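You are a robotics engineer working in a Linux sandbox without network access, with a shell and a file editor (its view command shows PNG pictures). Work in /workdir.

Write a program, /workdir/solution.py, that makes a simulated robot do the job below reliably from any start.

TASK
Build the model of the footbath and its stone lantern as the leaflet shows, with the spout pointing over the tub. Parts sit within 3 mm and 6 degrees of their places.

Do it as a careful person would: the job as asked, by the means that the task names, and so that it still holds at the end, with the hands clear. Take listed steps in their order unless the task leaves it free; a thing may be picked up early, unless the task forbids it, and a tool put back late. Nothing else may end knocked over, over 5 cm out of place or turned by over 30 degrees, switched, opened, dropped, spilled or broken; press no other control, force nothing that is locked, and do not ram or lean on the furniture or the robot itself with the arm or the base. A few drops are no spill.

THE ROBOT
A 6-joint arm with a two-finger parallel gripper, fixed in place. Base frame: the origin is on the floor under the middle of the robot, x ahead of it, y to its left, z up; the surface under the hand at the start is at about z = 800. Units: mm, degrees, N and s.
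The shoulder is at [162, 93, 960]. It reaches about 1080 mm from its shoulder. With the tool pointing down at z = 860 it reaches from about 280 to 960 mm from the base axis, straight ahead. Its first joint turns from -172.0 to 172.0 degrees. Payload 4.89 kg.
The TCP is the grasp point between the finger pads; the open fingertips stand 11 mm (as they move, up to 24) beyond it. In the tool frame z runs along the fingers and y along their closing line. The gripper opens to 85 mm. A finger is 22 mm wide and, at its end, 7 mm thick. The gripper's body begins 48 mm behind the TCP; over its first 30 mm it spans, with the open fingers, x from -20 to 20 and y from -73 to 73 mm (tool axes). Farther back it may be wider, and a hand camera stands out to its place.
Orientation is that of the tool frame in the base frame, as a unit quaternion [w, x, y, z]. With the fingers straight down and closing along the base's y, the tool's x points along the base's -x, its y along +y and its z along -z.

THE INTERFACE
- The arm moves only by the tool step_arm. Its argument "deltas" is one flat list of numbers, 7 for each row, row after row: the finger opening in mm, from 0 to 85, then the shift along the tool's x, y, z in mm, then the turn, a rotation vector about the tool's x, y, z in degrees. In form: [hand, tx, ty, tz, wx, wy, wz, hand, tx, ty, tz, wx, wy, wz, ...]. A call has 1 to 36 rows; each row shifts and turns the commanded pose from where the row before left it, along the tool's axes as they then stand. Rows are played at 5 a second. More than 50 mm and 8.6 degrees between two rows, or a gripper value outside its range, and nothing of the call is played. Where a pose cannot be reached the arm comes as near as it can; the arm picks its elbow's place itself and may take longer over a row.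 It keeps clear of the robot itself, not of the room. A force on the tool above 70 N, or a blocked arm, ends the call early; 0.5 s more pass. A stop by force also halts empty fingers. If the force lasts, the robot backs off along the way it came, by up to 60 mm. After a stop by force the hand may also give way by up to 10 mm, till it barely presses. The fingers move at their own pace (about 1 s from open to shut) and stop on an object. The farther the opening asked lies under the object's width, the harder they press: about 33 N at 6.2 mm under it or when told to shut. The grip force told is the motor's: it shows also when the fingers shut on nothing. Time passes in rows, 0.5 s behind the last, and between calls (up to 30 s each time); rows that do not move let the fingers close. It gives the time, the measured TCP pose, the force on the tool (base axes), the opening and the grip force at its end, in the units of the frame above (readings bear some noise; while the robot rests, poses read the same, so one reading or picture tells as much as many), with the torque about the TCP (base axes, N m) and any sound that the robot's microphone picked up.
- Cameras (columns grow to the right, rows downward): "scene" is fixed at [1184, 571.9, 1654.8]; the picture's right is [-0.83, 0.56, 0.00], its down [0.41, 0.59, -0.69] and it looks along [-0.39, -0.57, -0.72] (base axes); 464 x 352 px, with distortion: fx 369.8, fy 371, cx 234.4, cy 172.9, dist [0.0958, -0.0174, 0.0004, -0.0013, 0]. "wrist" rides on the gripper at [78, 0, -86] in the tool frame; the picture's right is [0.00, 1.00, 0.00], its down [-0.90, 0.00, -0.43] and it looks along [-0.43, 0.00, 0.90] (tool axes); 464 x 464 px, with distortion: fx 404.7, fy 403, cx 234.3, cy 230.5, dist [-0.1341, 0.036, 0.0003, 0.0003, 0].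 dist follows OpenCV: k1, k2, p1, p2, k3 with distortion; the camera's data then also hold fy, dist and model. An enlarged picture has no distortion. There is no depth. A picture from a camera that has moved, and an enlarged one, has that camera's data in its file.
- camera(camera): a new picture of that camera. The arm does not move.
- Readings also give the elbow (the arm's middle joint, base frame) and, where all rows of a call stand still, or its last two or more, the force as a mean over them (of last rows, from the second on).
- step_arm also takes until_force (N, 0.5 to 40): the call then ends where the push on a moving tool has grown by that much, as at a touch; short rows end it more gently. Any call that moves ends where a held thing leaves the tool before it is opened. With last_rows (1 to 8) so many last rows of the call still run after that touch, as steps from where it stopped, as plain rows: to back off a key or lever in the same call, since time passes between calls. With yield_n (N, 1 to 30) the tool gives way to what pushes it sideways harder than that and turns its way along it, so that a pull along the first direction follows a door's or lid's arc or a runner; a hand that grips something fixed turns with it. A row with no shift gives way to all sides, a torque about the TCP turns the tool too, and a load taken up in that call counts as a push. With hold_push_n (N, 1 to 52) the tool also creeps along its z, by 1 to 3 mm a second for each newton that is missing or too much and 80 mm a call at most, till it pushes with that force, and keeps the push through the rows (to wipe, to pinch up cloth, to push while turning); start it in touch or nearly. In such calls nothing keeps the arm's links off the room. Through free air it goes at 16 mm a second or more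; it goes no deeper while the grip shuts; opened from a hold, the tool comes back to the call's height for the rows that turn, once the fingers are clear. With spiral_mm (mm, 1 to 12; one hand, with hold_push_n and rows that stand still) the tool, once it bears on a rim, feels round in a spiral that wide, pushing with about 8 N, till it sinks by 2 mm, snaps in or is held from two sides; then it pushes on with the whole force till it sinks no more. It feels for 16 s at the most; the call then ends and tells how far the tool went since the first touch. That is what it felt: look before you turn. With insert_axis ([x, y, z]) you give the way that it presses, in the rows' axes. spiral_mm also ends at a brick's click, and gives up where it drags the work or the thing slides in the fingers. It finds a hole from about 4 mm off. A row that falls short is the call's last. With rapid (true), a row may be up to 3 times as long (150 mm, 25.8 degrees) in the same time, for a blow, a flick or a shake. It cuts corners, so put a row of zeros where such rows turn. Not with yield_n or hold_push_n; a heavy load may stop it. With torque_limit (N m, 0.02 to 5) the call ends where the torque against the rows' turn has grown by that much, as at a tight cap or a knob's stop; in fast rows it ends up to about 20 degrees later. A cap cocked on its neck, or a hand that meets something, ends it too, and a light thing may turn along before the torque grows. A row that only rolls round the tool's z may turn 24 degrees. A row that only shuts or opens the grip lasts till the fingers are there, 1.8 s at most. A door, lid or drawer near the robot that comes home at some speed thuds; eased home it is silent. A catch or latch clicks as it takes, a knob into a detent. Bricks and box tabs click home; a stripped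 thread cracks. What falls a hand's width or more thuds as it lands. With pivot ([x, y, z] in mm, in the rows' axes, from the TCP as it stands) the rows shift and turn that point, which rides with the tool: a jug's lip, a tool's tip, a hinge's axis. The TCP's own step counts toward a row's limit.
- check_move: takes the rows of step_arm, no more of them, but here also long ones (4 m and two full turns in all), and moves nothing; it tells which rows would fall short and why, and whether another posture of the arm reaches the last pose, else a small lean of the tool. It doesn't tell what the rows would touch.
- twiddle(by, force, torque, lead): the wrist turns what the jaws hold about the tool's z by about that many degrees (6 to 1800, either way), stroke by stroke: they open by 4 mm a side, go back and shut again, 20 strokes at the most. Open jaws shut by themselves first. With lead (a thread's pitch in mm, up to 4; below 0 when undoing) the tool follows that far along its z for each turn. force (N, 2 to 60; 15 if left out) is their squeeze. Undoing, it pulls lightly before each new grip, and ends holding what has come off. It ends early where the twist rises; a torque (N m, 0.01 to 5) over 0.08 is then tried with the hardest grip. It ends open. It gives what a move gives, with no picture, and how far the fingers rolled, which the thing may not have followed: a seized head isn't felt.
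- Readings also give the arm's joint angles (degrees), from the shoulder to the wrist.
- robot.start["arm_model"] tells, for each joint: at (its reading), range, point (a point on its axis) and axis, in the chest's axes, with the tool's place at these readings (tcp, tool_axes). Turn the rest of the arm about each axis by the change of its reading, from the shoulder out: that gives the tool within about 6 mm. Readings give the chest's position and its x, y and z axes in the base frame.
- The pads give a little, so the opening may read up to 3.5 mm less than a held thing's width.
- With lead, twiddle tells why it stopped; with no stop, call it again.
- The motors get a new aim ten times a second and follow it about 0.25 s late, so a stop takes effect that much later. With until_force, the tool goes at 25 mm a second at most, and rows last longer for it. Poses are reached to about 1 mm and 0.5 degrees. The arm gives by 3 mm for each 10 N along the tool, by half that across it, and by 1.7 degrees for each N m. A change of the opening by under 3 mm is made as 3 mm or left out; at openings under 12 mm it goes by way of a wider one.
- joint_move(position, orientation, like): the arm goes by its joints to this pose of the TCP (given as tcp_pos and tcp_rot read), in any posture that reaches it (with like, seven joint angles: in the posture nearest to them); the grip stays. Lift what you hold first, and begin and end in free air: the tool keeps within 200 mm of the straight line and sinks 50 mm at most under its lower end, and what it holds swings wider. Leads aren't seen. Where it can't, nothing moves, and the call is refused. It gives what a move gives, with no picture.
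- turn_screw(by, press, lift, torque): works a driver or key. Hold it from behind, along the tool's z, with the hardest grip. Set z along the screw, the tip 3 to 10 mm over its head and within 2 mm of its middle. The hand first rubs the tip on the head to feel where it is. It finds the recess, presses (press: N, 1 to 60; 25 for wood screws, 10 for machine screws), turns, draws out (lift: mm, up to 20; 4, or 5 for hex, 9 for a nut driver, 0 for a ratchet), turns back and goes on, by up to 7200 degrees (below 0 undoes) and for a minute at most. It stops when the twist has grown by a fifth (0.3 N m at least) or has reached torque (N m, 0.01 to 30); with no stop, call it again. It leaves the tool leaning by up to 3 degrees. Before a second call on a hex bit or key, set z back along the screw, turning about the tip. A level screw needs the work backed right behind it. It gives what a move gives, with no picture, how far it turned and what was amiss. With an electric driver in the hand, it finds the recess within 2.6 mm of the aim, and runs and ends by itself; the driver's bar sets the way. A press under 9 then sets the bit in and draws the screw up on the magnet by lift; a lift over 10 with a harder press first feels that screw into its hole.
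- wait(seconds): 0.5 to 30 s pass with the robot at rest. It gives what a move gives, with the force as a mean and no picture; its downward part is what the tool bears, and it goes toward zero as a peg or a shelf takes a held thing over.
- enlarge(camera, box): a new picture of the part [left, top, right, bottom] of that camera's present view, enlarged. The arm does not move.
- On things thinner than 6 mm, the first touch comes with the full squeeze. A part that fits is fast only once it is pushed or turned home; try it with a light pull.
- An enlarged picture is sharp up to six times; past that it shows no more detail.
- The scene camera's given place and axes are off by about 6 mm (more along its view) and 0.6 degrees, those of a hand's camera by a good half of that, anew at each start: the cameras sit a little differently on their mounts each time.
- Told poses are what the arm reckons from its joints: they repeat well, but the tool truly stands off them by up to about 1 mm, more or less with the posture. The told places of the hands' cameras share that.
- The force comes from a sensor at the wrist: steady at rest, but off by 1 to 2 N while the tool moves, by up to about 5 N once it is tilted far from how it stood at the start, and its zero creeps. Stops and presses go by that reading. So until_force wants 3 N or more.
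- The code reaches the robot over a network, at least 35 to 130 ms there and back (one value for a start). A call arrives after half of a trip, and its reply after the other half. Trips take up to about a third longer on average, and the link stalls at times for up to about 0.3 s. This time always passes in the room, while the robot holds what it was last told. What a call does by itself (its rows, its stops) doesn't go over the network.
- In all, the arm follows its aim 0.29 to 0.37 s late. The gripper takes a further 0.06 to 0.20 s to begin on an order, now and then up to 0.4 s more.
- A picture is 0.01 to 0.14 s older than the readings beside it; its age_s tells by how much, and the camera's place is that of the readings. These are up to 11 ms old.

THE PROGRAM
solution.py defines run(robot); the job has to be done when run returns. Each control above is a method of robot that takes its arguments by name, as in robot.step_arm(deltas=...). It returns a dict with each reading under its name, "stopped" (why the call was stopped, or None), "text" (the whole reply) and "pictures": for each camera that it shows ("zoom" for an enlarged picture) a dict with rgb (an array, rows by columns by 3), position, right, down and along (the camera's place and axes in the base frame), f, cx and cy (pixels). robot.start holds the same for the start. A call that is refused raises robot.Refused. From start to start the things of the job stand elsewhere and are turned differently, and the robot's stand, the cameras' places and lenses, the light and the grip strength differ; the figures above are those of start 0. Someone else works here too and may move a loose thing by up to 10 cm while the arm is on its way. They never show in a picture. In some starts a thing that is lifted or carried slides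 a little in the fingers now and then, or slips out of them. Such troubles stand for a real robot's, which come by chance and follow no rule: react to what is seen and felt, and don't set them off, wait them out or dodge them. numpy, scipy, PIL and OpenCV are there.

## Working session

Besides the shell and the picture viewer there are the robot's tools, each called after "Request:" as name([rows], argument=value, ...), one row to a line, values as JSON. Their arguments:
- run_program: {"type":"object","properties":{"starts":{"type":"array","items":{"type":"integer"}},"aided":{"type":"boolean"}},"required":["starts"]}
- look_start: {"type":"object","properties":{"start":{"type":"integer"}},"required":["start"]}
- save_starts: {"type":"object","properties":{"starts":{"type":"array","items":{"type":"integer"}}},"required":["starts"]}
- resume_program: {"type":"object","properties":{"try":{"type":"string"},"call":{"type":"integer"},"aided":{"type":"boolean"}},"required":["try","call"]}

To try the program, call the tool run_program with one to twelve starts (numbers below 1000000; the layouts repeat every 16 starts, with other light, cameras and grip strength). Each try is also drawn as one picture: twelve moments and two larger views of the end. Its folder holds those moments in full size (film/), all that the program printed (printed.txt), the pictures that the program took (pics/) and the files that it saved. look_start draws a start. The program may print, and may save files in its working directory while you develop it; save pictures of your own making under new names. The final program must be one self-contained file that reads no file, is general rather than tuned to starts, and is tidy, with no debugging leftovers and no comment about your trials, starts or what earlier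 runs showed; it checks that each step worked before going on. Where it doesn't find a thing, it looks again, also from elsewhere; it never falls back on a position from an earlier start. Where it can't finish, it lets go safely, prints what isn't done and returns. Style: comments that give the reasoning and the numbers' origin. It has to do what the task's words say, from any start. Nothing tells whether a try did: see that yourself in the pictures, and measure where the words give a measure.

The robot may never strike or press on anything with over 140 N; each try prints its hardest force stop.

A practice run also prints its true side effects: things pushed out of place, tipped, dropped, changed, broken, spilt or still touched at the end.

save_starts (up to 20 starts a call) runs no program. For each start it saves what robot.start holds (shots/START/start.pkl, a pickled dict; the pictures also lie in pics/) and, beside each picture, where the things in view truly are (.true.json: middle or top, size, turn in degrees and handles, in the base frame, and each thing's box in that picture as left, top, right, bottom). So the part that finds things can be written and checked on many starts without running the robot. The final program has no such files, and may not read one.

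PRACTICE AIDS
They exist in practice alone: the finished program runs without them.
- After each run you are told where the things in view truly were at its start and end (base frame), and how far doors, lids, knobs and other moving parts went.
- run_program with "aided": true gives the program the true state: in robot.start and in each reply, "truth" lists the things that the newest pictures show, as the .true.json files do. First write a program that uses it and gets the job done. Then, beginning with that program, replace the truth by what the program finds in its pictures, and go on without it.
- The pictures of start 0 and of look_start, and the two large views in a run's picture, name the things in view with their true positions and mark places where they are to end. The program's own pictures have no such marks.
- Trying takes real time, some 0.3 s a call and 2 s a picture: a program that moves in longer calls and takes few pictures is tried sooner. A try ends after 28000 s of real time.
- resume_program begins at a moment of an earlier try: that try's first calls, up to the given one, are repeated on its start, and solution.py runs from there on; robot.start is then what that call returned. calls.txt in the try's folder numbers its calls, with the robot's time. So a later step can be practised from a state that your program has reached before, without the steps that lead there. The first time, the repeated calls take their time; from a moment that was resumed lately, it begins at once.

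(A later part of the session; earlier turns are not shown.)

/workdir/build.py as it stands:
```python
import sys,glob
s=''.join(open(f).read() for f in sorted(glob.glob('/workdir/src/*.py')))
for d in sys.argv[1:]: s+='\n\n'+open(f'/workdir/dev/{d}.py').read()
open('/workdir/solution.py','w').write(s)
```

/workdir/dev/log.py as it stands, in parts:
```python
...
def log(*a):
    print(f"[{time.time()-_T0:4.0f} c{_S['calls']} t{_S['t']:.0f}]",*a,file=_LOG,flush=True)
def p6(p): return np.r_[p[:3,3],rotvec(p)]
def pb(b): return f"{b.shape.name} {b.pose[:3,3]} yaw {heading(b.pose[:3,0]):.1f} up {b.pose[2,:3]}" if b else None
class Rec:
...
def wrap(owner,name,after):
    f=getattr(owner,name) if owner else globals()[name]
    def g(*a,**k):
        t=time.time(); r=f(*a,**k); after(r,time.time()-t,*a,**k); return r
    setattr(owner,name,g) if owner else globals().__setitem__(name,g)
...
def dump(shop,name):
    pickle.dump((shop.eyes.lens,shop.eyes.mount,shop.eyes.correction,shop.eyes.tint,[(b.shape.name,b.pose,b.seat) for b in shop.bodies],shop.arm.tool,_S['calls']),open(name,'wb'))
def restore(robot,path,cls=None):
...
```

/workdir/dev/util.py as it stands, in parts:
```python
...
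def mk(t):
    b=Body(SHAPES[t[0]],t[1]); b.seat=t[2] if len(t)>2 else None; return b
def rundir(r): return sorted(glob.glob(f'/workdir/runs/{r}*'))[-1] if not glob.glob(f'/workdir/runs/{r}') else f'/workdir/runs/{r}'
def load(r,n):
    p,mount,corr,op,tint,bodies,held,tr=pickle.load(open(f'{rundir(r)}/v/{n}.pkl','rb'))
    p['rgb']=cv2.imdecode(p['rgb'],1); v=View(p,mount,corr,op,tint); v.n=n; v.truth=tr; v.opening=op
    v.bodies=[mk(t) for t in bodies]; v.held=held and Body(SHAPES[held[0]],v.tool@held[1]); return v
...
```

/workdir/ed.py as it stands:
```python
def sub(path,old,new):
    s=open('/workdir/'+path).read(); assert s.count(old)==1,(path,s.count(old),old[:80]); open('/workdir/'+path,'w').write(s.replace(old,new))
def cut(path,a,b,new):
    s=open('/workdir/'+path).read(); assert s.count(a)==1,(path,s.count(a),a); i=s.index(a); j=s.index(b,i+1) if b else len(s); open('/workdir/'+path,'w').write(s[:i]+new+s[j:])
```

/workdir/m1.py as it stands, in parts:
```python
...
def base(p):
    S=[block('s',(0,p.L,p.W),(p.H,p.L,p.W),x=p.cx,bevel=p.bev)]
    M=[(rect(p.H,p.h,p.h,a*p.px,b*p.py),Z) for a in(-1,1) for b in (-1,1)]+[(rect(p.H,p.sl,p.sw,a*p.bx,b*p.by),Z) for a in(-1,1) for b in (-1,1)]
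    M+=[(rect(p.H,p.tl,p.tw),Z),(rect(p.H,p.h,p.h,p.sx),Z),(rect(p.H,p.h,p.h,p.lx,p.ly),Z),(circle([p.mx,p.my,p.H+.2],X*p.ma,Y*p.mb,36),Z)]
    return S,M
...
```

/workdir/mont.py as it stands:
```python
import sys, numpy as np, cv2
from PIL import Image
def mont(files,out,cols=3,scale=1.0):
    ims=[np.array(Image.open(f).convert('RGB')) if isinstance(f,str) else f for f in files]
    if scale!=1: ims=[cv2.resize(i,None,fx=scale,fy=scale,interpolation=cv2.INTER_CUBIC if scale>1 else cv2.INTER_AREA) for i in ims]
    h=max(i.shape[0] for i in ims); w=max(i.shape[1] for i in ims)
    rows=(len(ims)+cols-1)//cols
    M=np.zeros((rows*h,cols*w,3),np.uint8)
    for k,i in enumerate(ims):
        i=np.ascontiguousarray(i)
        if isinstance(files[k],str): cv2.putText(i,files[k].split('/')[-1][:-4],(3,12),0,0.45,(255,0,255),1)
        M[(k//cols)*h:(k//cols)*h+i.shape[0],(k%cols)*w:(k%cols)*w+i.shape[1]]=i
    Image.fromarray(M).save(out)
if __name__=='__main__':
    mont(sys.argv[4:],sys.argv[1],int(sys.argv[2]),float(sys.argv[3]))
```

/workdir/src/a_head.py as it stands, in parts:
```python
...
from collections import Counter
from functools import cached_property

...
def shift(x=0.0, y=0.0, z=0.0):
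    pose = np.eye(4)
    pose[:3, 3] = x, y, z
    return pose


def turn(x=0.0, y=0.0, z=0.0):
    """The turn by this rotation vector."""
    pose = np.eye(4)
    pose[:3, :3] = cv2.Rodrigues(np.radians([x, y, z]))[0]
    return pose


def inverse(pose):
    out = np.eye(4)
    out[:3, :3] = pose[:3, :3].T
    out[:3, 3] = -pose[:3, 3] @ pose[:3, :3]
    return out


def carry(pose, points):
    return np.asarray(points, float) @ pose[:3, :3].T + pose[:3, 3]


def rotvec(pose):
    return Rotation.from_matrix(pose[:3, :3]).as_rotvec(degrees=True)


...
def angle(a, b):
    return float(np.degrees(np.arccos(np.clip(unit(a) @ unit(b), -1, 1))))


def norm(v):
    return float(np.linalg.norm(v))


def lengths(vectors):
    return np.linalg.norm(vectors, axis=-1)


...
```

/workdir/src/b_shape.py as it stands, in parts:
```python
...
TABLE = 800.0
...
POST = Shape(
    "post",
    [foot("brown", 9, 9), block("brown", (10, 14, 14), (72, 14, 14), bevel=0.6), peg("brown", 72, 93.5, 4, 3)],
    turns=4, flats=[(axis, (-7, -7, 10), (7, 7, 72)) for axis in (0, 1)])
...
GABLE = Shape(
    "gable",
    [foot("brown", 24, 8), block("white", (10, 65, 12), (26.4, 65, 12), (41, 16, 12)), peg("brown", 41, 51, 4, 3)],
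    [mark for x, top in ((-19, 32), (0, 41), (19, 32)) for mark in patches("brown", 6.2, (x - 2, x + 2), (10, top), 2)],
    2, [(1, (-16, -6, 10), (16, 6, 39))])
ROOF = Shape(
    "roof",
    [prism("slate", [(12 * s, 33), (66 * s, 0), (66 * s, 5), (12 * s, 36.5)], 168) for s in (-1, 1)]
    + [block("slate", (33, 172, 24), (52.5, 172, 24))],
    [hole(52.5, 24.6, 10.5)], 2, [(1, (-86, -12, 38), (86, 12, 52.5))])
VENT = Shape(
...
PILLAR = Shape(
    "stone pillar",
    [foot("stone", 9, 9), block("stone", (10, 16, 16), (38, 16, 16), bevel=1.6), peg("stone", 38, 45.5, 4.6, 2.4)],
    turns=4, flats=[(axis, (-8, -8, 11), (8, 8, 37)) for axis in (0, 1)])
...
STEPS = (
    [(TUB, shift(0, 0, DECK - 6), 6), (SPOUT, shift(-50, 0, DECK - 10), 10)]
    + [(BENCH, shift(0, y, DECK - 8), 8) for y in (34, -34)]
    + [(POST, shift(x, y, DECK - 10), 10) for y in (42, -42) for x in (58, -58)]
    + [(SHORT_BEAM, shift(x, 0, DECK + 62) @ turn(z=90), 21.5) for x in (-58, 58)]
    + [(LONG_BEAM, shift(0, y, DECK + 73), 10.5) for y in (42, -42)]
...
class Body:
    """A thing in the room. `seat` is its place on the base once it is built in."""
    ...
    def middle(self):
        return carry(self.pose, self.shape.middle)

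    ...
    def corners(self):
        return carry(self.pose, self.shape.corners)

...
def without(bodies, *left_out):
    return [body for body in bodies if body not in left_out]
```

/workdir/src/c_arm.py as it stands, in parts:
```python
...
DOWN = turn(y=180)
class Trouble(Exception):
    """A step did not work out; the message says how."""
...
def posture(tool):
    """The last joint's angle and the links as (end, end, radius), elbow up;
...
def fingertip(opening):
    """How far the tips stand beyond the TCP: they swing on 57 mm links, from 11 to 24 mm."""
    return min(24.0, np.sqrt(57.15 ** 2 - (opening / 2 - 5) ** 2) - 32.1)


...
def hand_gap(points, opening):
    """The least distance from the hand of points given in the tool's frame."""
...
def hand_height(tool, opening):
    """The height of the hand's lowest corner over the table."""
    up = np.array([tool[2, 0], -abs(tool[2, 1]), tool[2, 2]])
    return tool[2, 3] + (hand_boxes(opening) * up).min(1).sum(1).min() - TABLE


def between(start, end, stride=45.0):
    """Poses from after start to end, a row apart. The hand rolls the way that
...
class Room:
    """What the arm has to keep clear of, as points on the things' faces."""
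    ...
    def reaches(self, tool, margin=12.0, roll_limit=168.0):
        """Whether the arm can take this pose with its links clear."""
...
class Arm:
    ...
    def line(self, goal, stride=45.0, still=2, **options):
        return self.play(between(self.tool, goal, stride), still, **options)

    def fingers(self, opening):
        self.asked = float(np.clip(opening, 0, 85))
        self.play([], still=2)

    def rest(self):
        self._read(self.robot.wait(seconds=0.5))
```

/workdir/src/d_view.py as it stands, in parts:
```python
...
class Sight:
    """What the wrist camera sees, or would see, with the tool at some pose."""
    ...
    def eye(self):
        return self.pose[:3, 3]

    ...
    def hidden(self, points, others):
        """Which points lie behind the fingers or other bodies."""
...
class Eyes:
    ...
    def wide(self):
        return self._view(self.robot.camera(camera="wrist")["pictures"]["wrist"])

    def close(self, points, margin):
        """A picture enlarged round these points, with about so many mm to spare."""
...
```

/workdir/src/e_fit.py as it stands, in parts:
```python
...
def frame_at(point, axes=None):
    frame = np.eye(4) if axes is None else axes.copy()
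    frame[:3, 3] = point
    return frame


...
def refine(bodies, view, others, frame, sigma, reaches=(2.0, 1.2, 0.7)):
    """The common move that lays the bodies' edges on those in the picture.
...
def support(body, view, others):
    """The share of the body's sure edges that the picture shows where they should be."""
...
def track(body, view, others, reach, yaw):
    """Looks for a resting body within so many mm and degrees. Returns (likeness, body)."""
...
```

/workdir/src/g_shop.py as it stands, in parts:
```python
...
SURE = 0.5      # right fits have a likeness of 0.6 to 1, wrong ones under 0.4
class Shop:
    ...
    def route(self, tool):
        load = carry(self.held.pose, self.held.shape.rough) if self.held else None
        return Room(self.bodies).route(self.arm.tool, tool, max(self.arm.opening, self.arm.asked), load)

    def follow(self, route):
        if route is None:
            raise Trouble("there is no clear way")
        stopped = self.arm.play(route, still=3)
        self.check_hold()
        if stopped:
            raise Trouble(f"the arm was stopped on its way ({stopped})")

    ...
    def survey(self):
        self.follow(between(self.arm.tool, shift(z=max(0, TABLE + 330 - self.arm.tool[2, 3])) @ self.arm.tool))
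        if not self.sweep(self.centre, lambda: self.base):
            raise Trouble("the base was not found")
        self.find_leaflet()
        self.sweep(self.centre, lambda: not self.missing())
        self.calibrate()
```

```bash
cd /workdir && export OMP_NUM_THREADS=1 OPENBLAS_NUM_THREADS=1 && cat > src/f_grip.py <<'E'


# -------------------------------------------------------- choosing a grip

AIR = 4.0       # between each open pad and the part
APPROACH = 50.0     # the hand comes and goes along its fingers for so far


class Grip:
    """The tool's pose in the part's frame, the width between the pads, and the
    middle of what they touch (tool frame)."""

    def __init__(self, pose, width, contact, cost):
        self.pose, self.width, self.contact, self.cost = pose, width, contact, cost
        self.opening = width + 2 * AIR


@lru_cache(maxsize=None)
def grips(shape):
    """All grips on the shape's flats, in groups that share the tool's direction. A grip costs
    the more the less of the pads it uses and the farther it is from the centre of mass."""
    groups = []
    for axis, low, high in shape.flats:
        across, low, high = np.eye(3)[axis], np.array(low, float), np.array(high, float)
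        centre, width = (low + high) / 2, high[axis] - low[axis]
        ranges = [np.arange(a + 0.5, b) if k != axis else centre[k] for k, (a, b) in enumerate(zip(low, high))]
        face = np.stack(np.meshgrid(*ranges), -1).reshape(-1, 3) - centre       # a point for each mm2
        for tilt in np.arange(0, 360, 7.5):
            along = carry(turn(*across * tilt), Y if axis == 2 else -Z)
            way = shift(*centre)
            way[:3, :3] = np.stack([np.cross(across, along), across, along], 1)
            points, group = face @ way[:3, :3], []
            for side in (0, -7, 7, -16, 16, -30, 30):
                strip = points[np.abs(points[:, 0] - side) < 11]
                for depth in (4, 5, 6, 7.5, 9, 11, 13, 16, 20, 25) if len(strip) else ():
                    tip = strip[:, 2].min() - 0.5 + depth
                    touched, place = strip[strip[:, 2] < tip], np.array([side, 0, tip - fingertip(width)])
                    if len(touched) >= 60:
                        lever = carry(way, touched.mean(0)) - shape.balance
                        cost = 150 / len(touched) + 0.04 * norm(lever[:2]) + 0.02 * abs(side) + 0.01 * depth
                        group.append(Grip(way @ shift(*place), width, touched.mean(0) - place, cost))
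            if group:
                groups += [group, [Grip(grip.pose @ turn(z=180), width, grip.contact * (-1, 1, 1), grip.cost)
                                   for grip in group]]
    return groups


class Site:
    """A part at some pose, and how well the hand gets at it there."""

    def __init__(self, body, room):
        self.body, self.room = body, room
        self.near = room.skin[lengths(room.skin - body.middle) < 240]
        self.own = carry(body.pose, body.shape.skin)
        self._costs = {}

    def lean_cost(self, grip):
        lean = angle(self.body.pose[:3, :3] @ grip.pose[:3, 2], -Z)
        return 0.015 * lean + (lean / 45) ** 2 if lean < 70 else np.inf

    def cost(self, grip):
        """0 with 5 mm or more to spare all round, infinite with under 1.2 mm or out of reach."""
        if grip not in self._costs:
            gap = self._gap(self.body.pose @ grip.pose, grip)
            self._costs[grip] = 2 / gap - 0.4 if gap >= 1.2 else np.inf
        return self._costs[grip]

    def _gap(self, tool, grip):
        gap = min(5.0, hand_height(tool, grip.width - 2))
        # Open, the hand moves along its fingers; shut, it moves straight up or down with the part.
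        passes = [(tool @ shift(z=-back), grip.opening) for back in (0, 15, 30, APPROACH)]
        passes += [(shift(z=up) @ tool, grip.width) for up in (0, 15, 30, APPROACH)]
        if gap < 1.2 or not all(self.room.reaches(pose) for pose, _ in (passes[0], passes[3], passes[7])):
            return 0.0
        if min(hand_gap(carry(inverse(pose), self.own), opening) for pose, opening in passes[:3]) < 1.5:
            return 0.0
        near = self.near[self.near[:, 2] > TABLE + hand_height(tool, grip.width) - 5]
        for pose, opening in passes:
            gap = min(gap, hand_gap(carry(inverse(pose), near), opening))
            if gap < 1.2:
                break
        return gap


def choose_grip(source, goals, penalty):
    """The best (grip, goal) that takes the part at the source and sets it
    at one of the goals, or None. penalty(grip, goal) adds to a direction's cost."""
    options = []
    for group in grips(source.body.shape):
        for goal in goals:
            cost = source.lean_cost(group[0]) + goal.lean_cost(group[0])
            if cost < np.inf:
                cost += penalty(group[len(group) // 10], goal)
                options += [(cost + grip.cost, grip, goal) for grip in group]
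    least, best = np.inf, None
    for cost, grip, goal in sorted(options, key=lambda option: option[0]):
        if cost >= least:
            break
        cost += source.cost(grip)
        if cost < least and cost + goal.cost(grip) < least:
            least, best = cost + goal.cost(grip), (grip, goal)
    return best
E
cat > src/h_build.py <<'E'


# --------------------------------------------------------------- building

class Builder(Shop):
    """Takes the parts and sets them into the model."""

    def __init__(self, robot):
        super().__init__(robot)
        self.grip = None

    def built(self):
        return [body for body in self.bodies if body.seat is not None]

    def plan(self, body, poses):
        """A grip that takes the body and sets it at one of these poses: (grip, pose) or None."""
        others = without(self.bodies, body)
        room = Room(others)

        def penalty(grip, goal):
            postures = [posture(pose @ grip.pose) for pose in (body.pose, goal.body.pose)]
            rolls = [self.arm.roll] + [found[0] if found else 0 for found in postures]
            # The camera has to see the joint, and the less the hand rolls the better.
            sight = Sight(np.eye(4), shift(z=20) @ goal.body.pose @ grip.pose @ self.eyes.mount, 1, (0, 0), (0, 0), [])
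            blind = sight.hidden(carry(goal.body.pose, goal.body.shape.middle)[None] + 15 * Z, others)[0]
            return 3 * blind + 0.002 * np.abs(np.diff(rolls)).sum()

        found = choose_grip(Site(body, room), [Site(Body(body.shape, pose), room) for pose in poses], penalty)
        return found and (found[0], found[1].body.pose)

    def look_again(self, body):
        """Measures a loose part anew from where the hand is. Returns whether it is still there."""
        others = without(self.bodies, body)
        score, seen = track(body, self.eyes.close(body.corners, 12), others, 7, 9)
        if score > SURE:
            body.pose = seen.pose
        return score > SURE

    def take(self, body, poses):
        """Picks the body up so that it can be set at one of the poses, and returns that pose."""
        arm = self.arm
        for _ in range(4):
            found = self.plan(body, poses)
            if not found:
                raise Trouble("no grip")
            grip, goal = found
            hover = body.pose @ grip.pose @ shift(z=-APPROACH)
            off = inverse(arm.tool) @ hover
            if norm(off[:3, 3]) < 20 and norm(rotvec(off)) < 12:
                break
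            arm.asked = grip.opening
            self.follow(self.route(hover))
            if not self.look_again(body):
                raise Trouble("gone")
        arm.line(hover, still=0)
        tool = body.pose @ grip.pose
        if arm.line(tool, stride=10, until_force=6):
            arm.line(hover)
            raise Trouble("the fingers met something on their way down")
        arm.fingers(grip.width - 8)
        if abs(arm.opening - grip.width + 1.5) > 3.5:
            arm.fingers(grip.opening)
            arm.line(hover)
            raise Trouble("the fingers did not close on it")
        # The pads centre and square the part; along them it stays where it was.
        off = inverse(arm.tool) @ tool
        self.held = Body(body.shape, shift(off[0, 3], 0, off[2, 3]) @ turn(y=rotvec(off)[1]) @ inverse(grip.pose))
        self.grip = grip
        self.bodies.remove(body)
        self.follow(between(arm.tool, shift(z=APPROACH) @ tool, 10))
        return goal

    def carried(self):
        return Body(self.held.shape, self.arm.tool @ self.held.pose)

    def look_at_joint(self, goal, wide):
        """Measures the held part and the model in one picture, so that the camera's errors cancel."""
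        part = self.carried()
        view = self.eyes.wide() if wide else self.eyes.close(np.vstack([part.corners, carry(goal, part.shape.corners)]), 12)
        part = Body(part.shape, view.tool @ self.held.pose)
        frame = view.tool @ shift(*self.grip.contact)
        part.pose = refine([part], view, self.bodies, frame, (0.8, 0.5, 0.3, 0.5, 1.0, 0.5)) @ part.pose
        self.held.pose = inverse(view.tool) @ part.pose
        model = [self.base] + self.built()
        move = refine(model, view, [part], frame_at(goal[:3, 3]), (1, 1, 0.4, 0.05, 0.05, 0.3))
        for body in model:
            body.pose = move @ body.pose
        return move @ goal

    def insert(self, goal, depth):
        arm = self.arm
        self.follow(self.route(shift(z=APPROACH) @ goal @ inverse(self.held.pose)))
        goal = self.look_at_joint(goal, True)
        self.follow(between(arm.tool, shift(z=depth + 4) @ goal @ inverse(self.held.pose), 12))
        goal = self.look_at_joint(goal, False)
        tool = goal @ inverse(self.held.pose)
        arm.line(shift(z=depth + 3) @ tool)
        arm.line(shift(z=-6) @ tool, stride=2.5, still=0, until_force=10)
        arm.rest()
        return goal, arm.tool[2, 3] - tool[2, 3]

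    def let_go(self):
        arm, body = self.arm, self.carried()
        self.held = None
        self.bodies.append(body)
        arm.fingers(self.grip.opening)
        arm.line(arm.tool @ shift(z=-APPROACH), stride=15)
        return body

    def build_step(self, shape, seat, depth):
        body = min((body for body in self.bodies if body.shape is shape and body.seat is None),
                   key=lambda body: norm(body.middle - self.base.middle))
        goal = self.take(body, [self.base.pose @ seat @ like for like in shape.likes])
        goal, proud = self.insert(goal, depth)
        body = self.let_go()
        body.seat, body.pose = inverse(self.base.pose) @ goal, goal
        return body, proud
E
cat >> dev/log.py <<'E'
def _ref(r,dt,bodies,view,others,frame,sigma,**k):
    if _S['shop'].held: log(f'  refine v{view.n}',bodies[0].shape.name,p6(inverse(frame)@r@frame),'sup %.2f'%support(Body(bodies[0].shape,r@bodies[0].pose),view,others+bodies[1:]),f'{dt:.1f}s')
wrap(None,'refine',_ref)
wrap(Builder,'plan',lambda r,dt,s,body,poses:log('plan',pb(body),r and (f'w {r[0].width} at {r[0].pose[:3,3]} dir {r[0].pose[:3,2]} cost {r[0].cost:.2f} rolls',[round(posture(p@r[0].pose)[0]) for p in (body.pose,r[1])]),f'{dt:.1f}s'))
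wrap(Builder,'look_again',lambda r,dt,s,body:log(f"look v{_S['n']}",r,pb(body)))
wrap(Builder,'take',lambda r,dt,s,body,poses:log('took; opening',s.arm.opening,'held vs grip',p6(s.held.pose@s.grip.pose)))
E
cat > dev/try1.py <<'E'
def run(robot):
    robot=Rec(robot); shop=Builder(robot)
    try:
        shop.survey(); dump(shop,'state0.pkl')
        for k,(shape,seat,depth) in enumerate(STEPS):
            log('STEP',k,shape.name)
            body,proud=shop.build_step(shape,seat,depth)
            v=shop.eyes.wide(); print(k,shape.name,'proud %.1f'%proud,'sup %.2f'%support(body,v,without(shop.bodies,body)),'v',v.n); dump(shop,f'state{k+1}.pkl')
            if proud>4 and shape is not ROOF: break
    except Exception: print(traceback.format_exc()[-700:])
E
python3 build.py log try1
```

```text
(no output)
```

Request:
run_program(starts=[3], aided=true)

```text
start 3: the program crashed; ended at 0 s after 0 calls; force stops 0; side effects: none; picture: runs/010_start3/film.png
truly, at the start (base frame, mm): model tub middle [561.0, -469.0, 808.0], turned -78.0 degrees; model bench middle [756.0, -244.0, 813.0], turned -61.0 degrees; model bench middle [603.0, -376.0, 813.0], turned 45.0 degrees; model post middle [665.0, -621.0, 855.0], turned 89.0 degrees; model post middle [666.0, -571.0, 855.0], turned 89.0 degrees; model post middle [668.0, -521.0, 855.0], turned 89.0 degrees; model post middle [669.0, -471.0, 855.0], turned 89.0 degrees; bamboo spout middle [684.0, -399.0, 820.0], turned -179.0 degrees; short beam middle [783.0, 28.0, 805.0], turned 77.0 degrees; white gable middle [711.0, -597.0, 833.0], turned 89.0 degrees; short beam middle [811.0, -154.0, 805.0], turned -92.0 degrees; white gable middle [713.0, -497.0, 833.0], turned 89.0 degrees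; long beam middle [713.0, 249.0, 805.0], turned 88.0 degrees; long beam middle [819.0, 196.0, 805.0], turned 89.0 degrees; long beam middle [566.0, 254.0, 805.0], turned -170.0 degrees; model roof middle [607.0, 92.0, 827.0], turned 89.0 degrees
truly, at the end (base frame, mm): model tub middle [561.0, -469.0, 808.0], turned -78.0 degrees; model bench middle [756.0, -244.0, 813.0], turned -61.0 degrees; model bench middle [603.0, -376.0, 813.0], turned 45.0 degrees; model post middle [665.0, -621.0, 855.0], turned 89.0 degrees; model post middle [666.0, -571.0, 855.0], turned 89.0 degrees; model post middle [668.0, -521.0, 855.0], turned 89.0 degrees; model post middle [669.0, -471.0, 855.0], turned 89.0 degrees; bamboo spout middle [684.0, -399.0, 820.0], turned -179.0 degrees; short beam middle [783.0, 28.0, 805.0], turned 77.0 degrees; white gable middle [711.0, -597.0, 833.0], turned 89.0 degrees; short beam middle [811.0, -154.0, 805.0], turned -92.0 degrees; white gable middle [713.0, -497.0, 833.0], turned 89.0 degrees; long beam middle [713.0, 249.0, 805.0], turned 88.0 degrees; long beam middle [819.0, 196.0, 805.0], turned 89.0 degrees; long beam middle [566.0, 254.0, 805.0], turned -170.0 degrees; model roof middle [607.0, 92.0, 827.0], turned 89.0 degrees
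Traceback (most recent call last):
  File "solution.py", line 992, in <module>
    @lru_cache(maxsize=None)
     ^^^^^^^^^
NameError: name 'lru_cache' is not defined
```

```bash
cd /workdir && export OMP_NUM_THREADS=1 OPENBLAS_NUM_THREADS=1 && sed -i 's/import cached_property/import cached_property, lru_cache/' src/a_head.py && cat >> build.py <<'E'
# undefined-name check
import symtable,builtins
top=symtable.symtable(s,'solution.py','exec'); known={x.get_name() for x in top.get_symbols() if x.is_assigned() or x.is_imported()}|set(dir(builtins))
def walk(t):
    for x in t.get_symbols():
        if x.is_global() and x.is_referenced() and x.get_name() not in known: print('UNDEFINED',x.get_name(),'in',t.get_name())
    for c in t.get_children(): walk(c)
walk(top); print('built',s.count('\n'),'lines')
E
python3 build.py log try1; cat > t7.py <<'E'
exec(open('dev/util.py').read())
def offline(path):
    lens,mount,corr,tint,bodies,tool,calls=pickle.load(open(path,'rb'))
    class R: start=pickle.load(open('/workdir/shots/3/start.pkl','rb'))
    shop=Builder(R); shop.arm.tool=tool
    for t in bodies:
        b=mk(t); shop.bodies.append(b)
        if t[0] in('base','rack','leaflet'): setattr(shop,t[0],b)
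    return shop
for r in sys.argv[1:]:
  shop=offline(rundir(r)+'/state0.pkl'); print(r)
  for shape,seat,depth in STEPS:
    body=min((b for b in shop.bodies if b.shape is shape and b.seat is None),key=lambda b:norm(b.middle-shop.base.middle))
    t=time.time(); f=shop.plan(body,[shop.base.pose@seat@l for l in shape.likes]); t1=time.time()
    if f:
        g,goal=f; shop.arm.asked=shop.arm.opening=g.opening; h=body.pose@g.pose@shift(z=-50); r1=shop.route(h); shop.arm.tool=shift(z=50)@body.pose@g.pose
        shop.bodies.remove(body); shop.held=Body(shape,inverse(g.pose)); r2=shop.route(shift(z=50)@goal@g.pose); shop.held=None; shop.bodies.append(body); shop.arm.tool=goal@g.pose@shift(z=-50); shop.arm.roll=posture(shop.arm.tool)[0]
        print(shape.name,'w',g.width,'tip',carry(g.pose,(0,0,fingertip(g.width))),'dir',g.pose[:3,2],[round(posture(p@g.pose)[0]) for p in (body.pose,goal)],r1 and len(r1),r2 and len(r2),'%.1f %.1f'%(t1-t,time.time()-t1))
    else: print(shape.name,'NO PLAN',body.middle,t1-t)
    body.pose=shop.base.pose@seat; body.seat=seat
E
python3 t7.py 008
```

```text
built 1464 lines
008
tub w 40.0 tip [ 0.   0.  10.5] dir [ 0.  0. -1.] [24, 56] 27 9 0.9 0.0
spout w 14.0 tip [-7.  0. 14.] dir [ 0.  0. -1.] [-43, 52] 14 14 0.3 0.0
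bench w 70.0 tip [ 0.  0. 16.] dir [ 0.  0. -1.] [121, 144] 11 7 1.0 0.0
bench w 70.0 tip [ 0.  0. 16.] dir [ 0.  0. -1.] [-1, -32] 20 9 1.2 0.0
post w 14.0 tip [ 0.  0. 52.] dir [ 0.  0. -1.] [-46, -31] 7 10 0.6 0.1
post w 14.0 tip [ 0.  0. 52.] dir [ 0.  0. -1.] [-49, -41] 9 6 0.3 0.0
post w 14.0 tip [ 0.  0. 52.] dir [ 0.  0. -1.] [-51, -27] 7 10 0.3 0.0
post w 14.0 tip [ 0.    0.86 47.53] dir [ 0.   -0.13 -0.99] [-55, -38] 13 8 0.3 0.1
short beam w 16.0 tip [0.  0.  3.5] dir [ 0.  0. -1.] [-110, -39] 16 14 0.4 0.0
short beam w 16.0 tip [0. 0. 5.] dir [ 0.  0. -1.] [-86, -29] 12 12 0.2 0.0
long beam w 16.0 tip [0.  0.  3.5] dir [ 0.  0. -1.] [-85, -126] 14 13 0.4 0.0
long beam w 16.0 tip [0. 0. 5.] dir [ 0.  0. -1.] [3, 58] 13 15 0.2 0.0
gable w 12.0 tip [ 0.  0. 19.] dir [ 0.  0. -1.] [45, -29] 8 14 0.2 0.1
gable NO PLAN [ 711.77 -597.34  833.77] 0.2495417594909668
long beam w 16.0 tip [0. 0. 5.] dir [ 0.  0. -1.] [-78, -124] 13 13 0.2 0.0
roof w 24.0 tip [ 0.  0. 36.] dir [ 0.  0. -1.] [-94, -124] 8 9 0.3 0.1
steam vent w 46.0 tip [ 0.   -4.21 21.21] dir [ 0.   -0.5  -0.87] [-31, -39] 18 13 0.5 0.1
stone pillar NO PLAN [ 819.67 -692.42  823.02] 0.6917421817779541
light box w 24.0 tip [ 0.  0. 11.] dir [ 0.  0. -1.] [-83, -113] 9 16 0.6 0.2
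stone hat w 36.0 tip [ 0.   -0.    4.47] dir [ 0.   -0.13 -0.99] [-24, 70] 25 21 0.7 0.4
```

```bash
cd /workdir && export OMP_NUM_THREADS=1 OPENBLAS_NUM_THREADS=1 && wc -l src/*.py && cat > t8.py <<'E'
import sys; sys.argv=sys.argv[:1]
exec(open('t7.py').read())
shop=offline(rundir('008')+'/state0.pkl')
for b in shop.bodies:
    if b.shape is PILLAR or b.shape is GABLE and b.middle[1]<-590:
        room=Room(without(shop.bodies,b,*[x for x in shop.bodies if x.shape is POST])); s=Site(b,room)
        for g in grips(b.shape):
            if s.lean_cost(g[0])<2:
                t=b.pose@g[5].pose; p=posture(t)
                if p: print(b.shape.name,g[0].pose[:3,2],round(p[0]),room.reaches(t),room.reaches(t,-10),room.reaches(t,-30),min(s.cost(x) for x in g),p[1][0][1])
print(shop.leaflet.corners[:8])
E
python3 t8.py
```

```text
   70 src/a_head.py
  302 src/b_shape.py
  210 src/c_arm.py
  219 src/d_view.py
  173 src/e_fit.py
  102 src/f_grip.py
  204 src/g_shop.py
  117 src/h_build.py
 1397 total
gable [ 0.  0. -1.] -140 False False True inf [ 408.01 -212.84 1142.37]
gable [ 0.  0. -1.] 40 False False True inf [ 408.01 -212.84 1142.37]
gable [-0.13  0.   -0.99] -139 False False True inf [ 403.34 -191.47 1172.42]
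gable [-0.13  0.   -0.99] 41 False False True inf [ 403.34 -191.47 1172.42]
gable [-0.26  0.   -0.97] -138 False True True inf [ 401.2  -173.88 1190.25]
gable [-0.26  0.   -0.97] 42 False True True inf [ 401.2  -173.88 1190.25]
gable [-0.38  0.   -0.92] -138 False True True inf [ 401.75 -160.2  1199.19]
gable [-0.38  0.   -0.92] 42 False True True inf [ 401.75 -160.2  1199.19]
gable [-0.5   0.   -0.87] -138 False True True inf [ 404.14 -148.51 1203.28]
gable [-0.5   0.   -0.87] 42 False True True inf [ 404.14 -148.51 1203.28]
gable [-0.61  0.   -0.79] -139 False True True inf [ 409.25 -140.09 1200.98]
gable [-0.61  0.   -0.79] 41 False True True inf [ 409.25 -140.09 1200.98]
gable [-0.71  0.   -0.71] -141 False True True inf [ 418.29 -137.65 1188.8 ]
gable [-0.71  0.   -0.71] 39 False True True inf [ 418.29 -137.65 1188.8 ]
stone pillar [ 0.   -0.71 -0.71] -10 False False False inf [ 416.7  -235.86 1089.62]
stone pillar [ 0.   -0.71 -0.71] 170 False False False inf [ 416.7  -235.86 1089.62]
stone pillar [ 0.   -0.61 -0.79] -11 False False False inf [ 418.25 -233.8  1089.08]
stone pillar [ 0.   -0.61 -0.79] 169 False False False inf [ 418.25 -233.8  1089.08]
stone pillar [ 0.   -0.5  -0.87] -11 False False False inf [ 425.02 -237.41 1060.33]
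stone pillar [ 0.   -0.5  -0.87] 169 False False False inf [ 425.02 -237.41 1060.33]
[[ 492.35 -376.41  800.84]
 [ 488.35 -376.43  800.84]
 [ 339.34 -377.08 1062.84]
 [ 343.34 -377.07 1064.84]
 [ 490.43   45.58  800.8 ]
 [ 486.43   45.56  800.8 ]
 [ 337.42   44.91 1062.8 ]
 [ 341.42   44.93 1064.8 ]]
```

```bash
cd /workdir && export OMP_NUM_THREADS=1 OPENBLAS_NUM_THREADS=1 && python3 - <<'E'
from ed import *
sub('src/f_grip.py','if len(touched) >= 60:','if len(touched) >= 60 and tip < strip[:, 2].max() + 2:')
sub('src/b_shape.py','(-86, -12, 38), (86, 12, 52.5)','(-86, -12, 40), (86, 12, 52.5)')
E
python3 build.py log survey1
```

```text
built 1460 lines
```

Request:
run_program(starts=[0,1,4,5], aided=true)

```text
start 0: the program ran to its end; ended at 76 s after 57 calls; force stops 0; side effects: none; picture: runs/011_start0/film.png
truly, at the start (base frame, mm): model tub middle [869.0, -268.0, 808.0], turned 50.0 degrees; model bench middle [870.0, -145.0, 813.0], turned -154.0 degrees; model bench middle [666.0, -259.0, 813.0], turned 42.0 degrees; model post middle [760.0, -496.0, 855.0], turned 88.0 degrees; model post middle [762.0, -446.0, 855.0], turned 88.0 degrees; model post middle [764.0, -396.0, 855.0], turned 88.0 degrees; model post middle [766.0, -346.0, 855.0], turned 88.0 degrees; bamboo spout middle [921.0, -497.0, 820.0], turned -50.0 degrees; short beam middle [904.0, -41.0, 805.0], turned -152.0 degrees; white gable middle [806.0, -472.0, 833.0], turned 88.0 degrees; short beam middle [874.0, 38.0, 805.0], turned -167.0 degrees; white gable middle [810.0, -372.0, 833.0], turned 88.0 degrees; long beam middle [923.0, 218.0, 805.0], turned 99.0 degrees; long beam middle [824.0, 174.0, 805.0], turned 66.0 degrees; long beam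 middle [811.0, 331.0, 805.0], turned -133.0 degrees; model roof middle [597.0, 268.0, 827.0], turned -99.0 degrees
truly, at the end (base frame, mm): model tub middle [869.0, -268.0, 808.0], turned 50.0 degrees; model bench middle [870.0, -145.0, 813.0], turned -154.0 degrees; model bench middle [666.0, -259.0, 813.0], turned 42.0 degrees; model post middle [760.0, -496.0, 855.0], turned 88.0 degrees; model post middle [762.0, -446.0, 855.0], turned 88.0 degrees; model post middle [764.0, -396.0, 855.0], turned 88.0 degrees; model post middle [766.0, -346.0, 855.0], turned 88.0 degrees; bamboo spout middle [921.0, -497.0, 820.0], turned -50.0 degrees; short beam middle [904.0, -41.0, 805.0], turned -152.0 degrees; white gable middle [806.0, -472.0, 833.0], turned 88.0 degrees; short beam middle [874.0, 38.0, 805.0], turned -167.0 degrees; white gable middle [810.0, -372.0, 833.0], turned 88.0 degrees; long beam middle [923.0, 218.0, 805.0], turned 99.0 degrees; long beam middle [824.0, 174.0, 805.0], turned 66.0 degrees; long beam middle [811.0, 331.0, 805.0], turned -133.0 degrees; model roof middle [597.0, 268.0, 827.0], turned -99.0 degrees
missing [] pics 38 wall 68

start 1: the program ran to its end; ended at 71 s after 48 calls; force stops 0; side effects: none; picture: runs/011_start1/film.png
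truly, at the start (base frame, mm): model tub middle [819.0, 0.0, 808.0], turned 40.0 degrees; model bench middle [783.0, 181.0, 813.0], turned -119.0 degrees; model bench middle [562.0, -424.0, 813.0], turned 63.0 degrees; model post middle [746.0, -428.0, 855.0], turned 84.0 degrees; model post middle [752.0, -378.0, 855.0], turned 84.0 degrees; model post middle [757.0, -328.0, 855.0], turned 84.0 degrees; model post middle [763.0, -278.0, 855.0], turned 84.0 degrees; bamboo spout middle [816.0, -174.0, 820.0], turned -159.0 degrees; short beam middle [680.0, 171.0, 805.0], turned 20.0 degrees; white gable middle [794.0, -408.0, 833.0], turned 84.0 degrees; short beam middle [877.0, 155.0, 805.0], turned 102.0 degrees; white gable middle [805.0, -308.0, 833.0], turned 84.0 degrees; long beam middle [883.0, 340.0, 805.0], turned 94.0 degrees; long beam middle [840.0, 399.0, 805.0], turned 91.0 degrees; long beam middle [713.0, 498.0, 805.0], turned 27.0 degrees; model roof middle [610.0, 332.0, 827.0], turned 92.0 degrees
truly, at the end (base frame, mm): model tub middle [819.0, 0.0, 808.0], turned 40.0 degrees; model bench middle [783.0, 181.0, 813.0], turned -119.0 degrees; model bench middle [562.0, -424.0, 813.0], turned 63.0 degrees; model post middle [746.0, -428.0, 855.0], turned 84.0 degrees; model post middle [752.0, -378.0, 855.0], turned 84.0 degrees; model post middle [757.0, -328.0, 855.0], turned 84.0 degrees; model post middle [763.0, -278.0, 855.0], turned 84.0 degrees; bamboo spout middle [816.0, -174.0, 820.0], turned -159.0 degrees; short beam middle [680.0, 171.0, 805.0], turned 20.0 degrees; white gable middle [794.0, -408.0, 833.0], turned 84.0 degrees; short beam middle [877.0, 155.0, 805.0], turned 102.0 degrees; white gable middle [805.0,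 -308.0, 833.0], turned 84.0 degrees; long beam middle [883.0, 340.0, 805.0], turned 94.0 degrees; long beam middle [840.0, 399.0, 805.0], turned 91.0 degrees; long beam middle [713.0, 498.0, 805.0], turned 27.0 degrees; model roof middle [610.0, 332.0, 827.0], turned 92.0 degrees
missing [] pics 31 wall 61

start 4: the program ran to its end; ended at 64 s after 43 calls; force stops 0; side effects: footbath leaflet is still touched; picture: runs/011_start4/film.png
truly, at the start (base frame, mm): model tub middle [864.0, -76.0, 808.0], turned 77.0 degrees; model bench middle [677.0, -219.0, 813.0], turned -123.0 degrees; model bench middle [614.0, -365.0, 813.0], turned -1.0 degrees; model post middle [770.0, -460.0, 855.0], turned 90.0 degrees; model post middle [770.0, -410.0, 855.0], turned 90.0 degrees; model post middle [770.0, -360.0, 855.0], turned 90.0 degrees; model post middle [770.0, -310.0, 855.0], turned 90.0 degrees; bamboo spout middle [847.0, -566.0, 820.0], turned 27.0 degrees; short beam middle [884.0, 161.0, 805.0], turned 109.0 degrees; white gable middle [815.0, -435.0, 833.0], turned 90.0 degrees; short beam middle [717.0, 132.0, 805.0], turned -172.0 degrees; white gable middle [815.0, -335.0, 833.0], turned 90.0 degrees; long beam middle [911.0, 379.0, 805.0], turned 74.0 degrees; long beam middle [751.0, 264.0, 805.0], turned 104.0 degrees; long beam middle [812.0, 271.0, 805.0], turned 86.0 degrees; model roof middle [591.0, 354.0, 827.0], turned -30.0 degrees
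truly, at the end (base frame, mm): model tub middle [864.0, -76.0, 808.0], turned 77.0 degrees; model bench middle [677.0, -219.0, 813.0], turned -123.0 degrees; model bench middle [614.0, -365.0, 813.0], turned -1.0 degrees; model post middle [770.0, -460.0, 855.0], turned 90.0 degrees; model post middle [770.0, -410.0, 855.0], turned 90.0 degrees; model post middle [770.0, -360.0, 855.0], turned 90.0 degrees; model post middle [770.0, -310.0, 855.0], turned 90.0 degrees; bamboo spout middle [847.0, -566.0, 820.0], turned 27.0 degrees; short beam middle [884.0, 161.0, 805.0], turned 109.0 degrees; white gable middle [815.0, -435.0, 833.0], turned 90.0 degrees; short beam middle [717.0, 132.0, 805.0], turned -172.0 degrees; white gable middle [815.0, -335.0, 833.0], turned 90.0 degrees; long beam middle [911.0, 379.0, 805.0], turned 74.0 degrees; long beam middle [751.0, 264.0, 805.0], turned 104.0 degrees; long beam middle [812.0, 271.0, 805.0], turned 86.0 degrees; model roof middle [591.0, 354.0, 827.0], turned -30.0 degrees
missing [] pics 28 wall 52

start 5: the program ran to its end; ended at 73 s after 49 calls; force stops 0; side effects: none; picture: runs/011_start5/film.png
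truly, at the start (base frame, mm): model tub middle [758.0, -20.0, 808.0], turned -136.0 degrees; model bench middle [708.0, -416.0, 813.0], turned 36.0 degrees; model bench middle [355.0, -422.0, 813.0], turned 59.0 degrees; model post middle [770.0, -191.0, 855.0], turned -135.0 degrees; model post middle [735.0, -226.0, 855.0], turned -135.0 degrees; model post middle [700.0, -261.0, 855.0], turned -135.0 degrees; model post middle [664.0, -297.0, 855.0], turned -135.0 degrees; bamboo spout middle [468.0, -347.0, 820.0], turned -104.0 degrees; short beam middle [244.0, -583.0, 805.0], turned -130.0 degrees; white gable middle [721.0, -177.0, 833.0], turned -135.0 degrees; short beam middle [386.0, -689.0, 805.0], turned 160.0 degrees; white gable middle [650.0, -247.0, 833.0], turned -135.0 degrees; long beam middle [198.0, -515.0, 805.0], turned 38.0 degrees; long beam middle [98.0, -690.0, 805.0], turned -132.0 degrees; long beam middle [165.0, -754.0, 805.0], turned -134.0 degrees; model roof middle [284.0, -884.0, 827.0], turned -24.0 degrees
truly, at the end (base frame, mm): model bench middle [355.0, -422.0, 813.0], turned 59.0 degrees; model post middle [770.0, -191.0, 855.0], turned -135.0 degrees; model post middle [735.0, -226.0, 855.0], turned -135.0 degrees; bamboo spout middle [468.0, -347.0, 820.0], turned -104.0 degrees; short beam middle [244.0, -583.0, 805.0], turned -130.0 degrees; short beam middle [386.0, -689.0, 805.0], turned 160.0 degrees; long beam middle [198.0, -515.0, 805.0], turned 38.0 degrees; long beam middle [98.0, -690.0, 805.0], turned -132.0 degrees; long beam middle [165.0, -754.0, 805.0], turned -134.0 degrees; model roof middle [284.0, -884.0, 827.0], turned -24.0 degrees; stone light box middle [555.0, -274.0, 813.0], turned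 -66.0 degrees; model base middle [505.0, -519.0, 809.0], turned -135.0 degrees; leaflet middle [641.0, -701.0, 933.0], turned -134.0 degrees; parts holder middle [685.0, -212.0, 809.0], turned -135.0 degrees
missing [] pics 32 wall 61
```

```bash
cd /workdir && export OMP_NUM_THREADS=1 OPENBLAS_NUM_THREADS=1 && grep -v search runs/011_start4/log.txt | cut -c1-140; ls runs/011_start4/film; python3 - <<'E'
import sys; sys.argv=sys.argv[:1]
exec(open('t7.py').read())
shop=offline('runs/011_start4/state0.pkl'); print(shop.arm.tool, shop.leaflet.corners[:8])
room=Room(shop.bodies); print(room.gap(shop.arm.tool,85))
for a,b,r in posture(shop.arm.tool)[1]:
    o=room.tall-a; o-=np.clip(o@(b-a)/((b-a)@(b-a)),0,1)[:,None]*(b-a); print(a,b,r,lengths(o).min()-r)
import glob
fs=sorted(glob.glob('runs/011_start4/film/*'))[-2:]
mont(fs,'view/a.png',2,1)
E
```

```text
[   3 c2 t5] face [853. -58. 810.] 430 True roll -78.2 1.6s missing 20
[   6 c4 t8] face [ 661. -214.  802.] 470 True roll -76.3 1.7s missing 20
[   8 c6 t12] face [660. 126. 802.] 470 True roll -84.9 1.5s missing 20
[   9 c7 t12] leaflet [-28.  144.1  -0.   -0.    0.   -2.5]
[  10 c8 t15] face [800. -42. 810.] 430 True roll -78.8 1.4s missing 20
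[  15 c14 t19] face [ 760. -282.  810.] 430 True roll -77.0 1.4s missing 16
[  26 c19 t29] face [600. 238. 810.] 430 True roll -73.3 1.9s missing 7
[  30 c23 t32] face [880. 318. 810.] 430 True roll -112.5 1.4s missing 5
[  34 c26 t38] face [ 680. -442.  810.] 430 True roll -111.8 2.3s missing 4
[  38 c32 t43] face [720. -42. 822.] 330 True roll -135.8 1.5s missing 0
[  41 c34 t47] face [720. -42. 822.] 170 True roll -135.1 1.6s missing 0
[  44 c36 t52] face [720. -42. 822.] 170 True roll -44.1 2.3s missing 0
[  46 c38 t56] face [720. -42. 822.] 330 True roll 42.5 1.7s missing 0
[  48 c40 t59] face [720. -42. 822.] 170 True roll 45.9 1.1s missing 0
[  51 c42 t64] face [720. -42. 822.] 170 True roll 134.9 2.4s missing 0
[  52 c43 t64] calib [-1.83 -0.1   4.77 -0.13 -0.12  0.07] base [724.75 -62.86 799.44] yaw 90.3 up [0. 0. 1.]
00_0s.png
01_5s.png
02_12s.png
03_12s.png
04_19s.png
05_29s.png
06_38s.png
07_43s.png
08_52s.png
09_52s.png
10_59s.png
11_64s.png
[[  0.83   0.5    0.26 679.1 ]
 [  0.56  -0.75  -0.35 -30.6 ]
 [  0.02   0.44  -0.9  890.2 ]
 [  0.     0.     0.     1.  ]] [[ 568.34 -303.55  801.94]
 [ 564.34 -303.4   801.94]
 [ 415.6  -297.83 1064.03]
 [ 419.6  -297.99 1066.02]
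 [ 584.77  118.13  802.3 ]
 [ 580.77  118.28  802.3 ]
 [ 432.03  123.85 1064.39]
 [ 436.03  123.69 1066.39]]
25.0
[ 79.74 136.58 960.  ] [ 246.52  112.48 1350.16] 50 232.90703110389427
[ 226.78  -24.1  1350.16] [ 248.24  124.36 1350.16] 65 274.7744684812545
[ 226.78  -24.1  1350.16] [ 504.81  -57.21 1075.72] 45 19.12307733571207
[ 504.81  -57.21 1075.72] [ 522.98   68.49 1075.72] 55 20.479770261400645
[ 522.98   68.49 1075.72] [ 616.68   54.95 1107.91] 55 32.6717999932371
[ 616.68   54.95 1107.91] [650.74   8.27 989.12] 48 105.23503956137915
```

View /workdir/view/a.png

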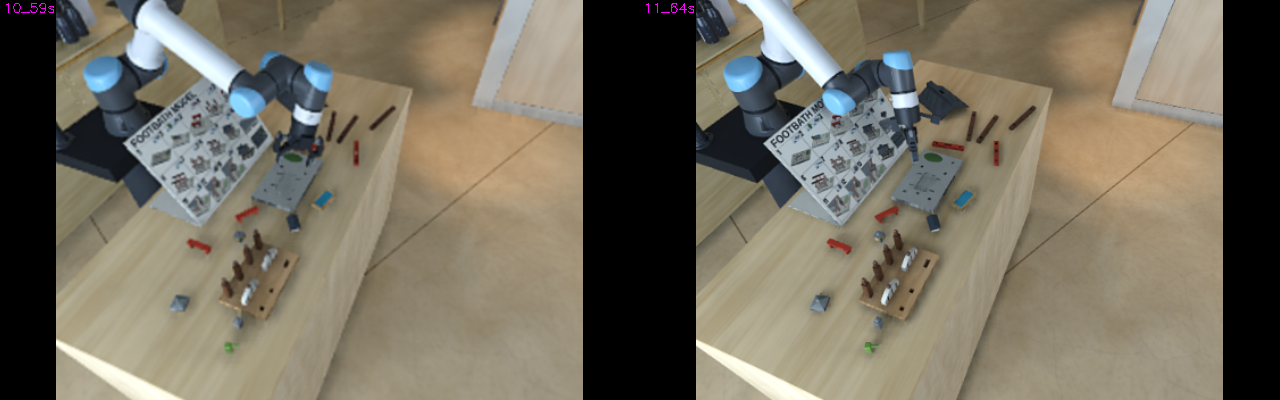

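```bash
cd /workdir && export OMP_NUM_THREADS=1 OPENBLAS_NUM_THREADS=1 && cat > dev/probe.py <<'E'
def gaps(shop,tool):
    room=Room(shop.bodies); out=[]
    for a,b,r in posture(tool)[1]:
        o=room.tall-a; o-=np.clip(o@(b-a)/((b-a)@(b-a)),0,1)[:,None]*(b-a); out.append(round(lengths(o).min()))
    return out
def run(robot):
    robot=Rec(robot); shop=restore(robot,'011_start4/state0.pkl'); arm=shop.arm
    def creep(way,n):
        t0=arm.tool.copy()
        for k in range(n):
            t=shift(*way*k)@t0; st=arm.line(t,still=3); e=arm.tool[:3,3]-t[:3,3]
            if k%2==0 or norm(e)>1.2 or st: print(k,'axis distances',gaps(shop,t),'err',e,st)
            if st or norm(e)>2: break
        robot.enlarge(camera='scene',box=[40,0,300,260]); arm.line(t0)
    try:
        robot.enlarge(camera='scene',box=[40,0,300,260])
        creep(-4*X,13)
        t=shift(800,-440,1060)@turn(z=-30)@DOWN@turn(y=-25); shop.follow(shop.route(t))
        t=shift(810,-520,1000)@turn(z=-30)@DOWN@turn(y=-15); arm.line(t,stride=15)
        creep(np.array([4.,-2,-4]),16)
        arm.line(shift(700,-300,1100)@turn(z=-30)@DOWN)
    except Exception: print(traceback.format_exc()[-300:])
E
python3 build.py log probe
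```

```text
built 1476 lines
```

Request:
resume_program(try="011_start4", call=43)

```text
start 4: the program ran to its end; ended at 110 s after 29 calls; force stops 0; side effects: none; picture: runs/012_start4/film.png
truly, at the start (base frame, mm): model tub middle [864.0, -76.0, 808.0], turned 77.0 degrees; model bench middle [677.0, -219.0, 813.0], turned -123.0 degrees; model bench middle [614.0, -365.0, 813.0], turned -1.0 degrees; model post middle [770.0, -460.0, 855.0], turned 90.0 degrees; model post middle [770.0, -410.0, 855.0], turned 90.0 degrees; model post middle [770.0, -360.0, 855.0], turned 90.0 degrees; model post middle [770.0, -310.0, 855.0], turned 90.0 degrees; bamboo spout middle [847.0, -566.0, 820.0], turned 27.0 degrees; short beam middle [884.0, 161.0, 805.0], turned 109.0 degrees; white gable middle [815.0, -435.0, 833.0], turned 90.0 degrees; short beam middle [717.0, 132.0, 805.0], turned -172.0 degrees; white gable middle [815.0, -335.0, 833.0], turned 90.0 degrees; long beam middle [911.0, 379.0, 805.0], turned 74.0 degrees; long beam middle [751.0, 264.0, 805.0], turned 104.0 degrees; long beam middle [812.0, 271.0, 805.0], turned 86.0 degrees; model roof middle [591.0, 354.0, 827.0], turned -30.0 degrees
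truly, at the end (base frame, mm): model tub middle [864.0, -76.0, 808.0], turned 77.0 degrees; model bench middle [677.0, -219.0, 813.0], turned -123.0 degrees; model bench middle [614.0, -365.0, 813.0], turned -1.0 degrees; model post middle [770.0, -460.0, 855.0], turned 90.0 degrees; model post middle [770.0, -410.0, 855.0], turned 90.0 degrees; model post middle [770.0, -360.0, 855.0], turned 90.0 degrees; model post middle [770.0, -310.0, 855.0], turned 90.0 degrees; bamboo spout middle [847.0, -566.0, 820.0], turned 27.0 degrees; short beam middle [884.0, 161.0, 805.0], turned 109.0 degrees; white gable middle [815.0, -435.0, 833.0], turned 90.0 degrees; short beam middle [717.0, 132.0, 805.0], turned -172.0 degrees; white gable middle [815.0, -335.0, 833.0], turned 90.0 degrees; long beam middle [911.0, 379.0, 805.0], turned 74.0 degrees; long beam middle [751.0, 264.0, 805.0], turned 104.0 degrees; long beam middle [812.0, 271.0, 805.0], turned 86.0 degrees; model roof middle [591.0, 354.0, 827.0], turned -30.0 degrees
0 axis distances [283, 340, 64, 75, 88, 153] err [ 0.  -0.1  0. ] None
2 axis distances [286, 345, 59, 68, 81, 146] err [-0.6 -0.1 -0.2] None
4 axis distances [289, 350, 53, 61, 73, 139] err [ 0.5  0.3 -0.4] None
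6 axis distances [292, 355, 47, 54, 66, 133] err [-0.5 -0.2  0.1] None
8 axis distances [295, 360, 42, 46, 59, 126] err [-0.1  1.1 -0.5] None
10 axis distances [298, 365, 36, 39, 53, 120] err [ 0.4  0.  -0.5] None
12 axis distances [301, 369, 30, 32, 46, 114] err [-0.5 -0.1  0.3] None
0 axis distances [108, 135, 141, 316, 319, 210] err [ 0.1  0.  -0.1] None
2 axis distances [96, 120, 128, 310, 310, 203] err [0.5 0.4 0. ] None
4 axis distances [83, 105, 114, 300, 300, 198] err [-0.1  0.5  0. ] None
6 axis distances [67, 87, 98, 291, 291, 193] err [0.2 0.4 3.1] None
```

```bash
cd /workdir && ls runs/012_start4/pics | head; python3 mont.py view/a.png 3 1.2 runs/012_start4/pics/*zoom.png; tail -4 runs/012_start4/calls.txt | cut -c1-250
```

```text
052_wrist.json
052_wrist.png
055_zoom.json
055_zoom.png
072_zoom.json
072_zoom.png
086_zoom.json
086_zoom.png
69 105.6 s step_arm
70 105.7 s enlarge
71 107.1 s step_arm
72 109.5 s step_arm
```

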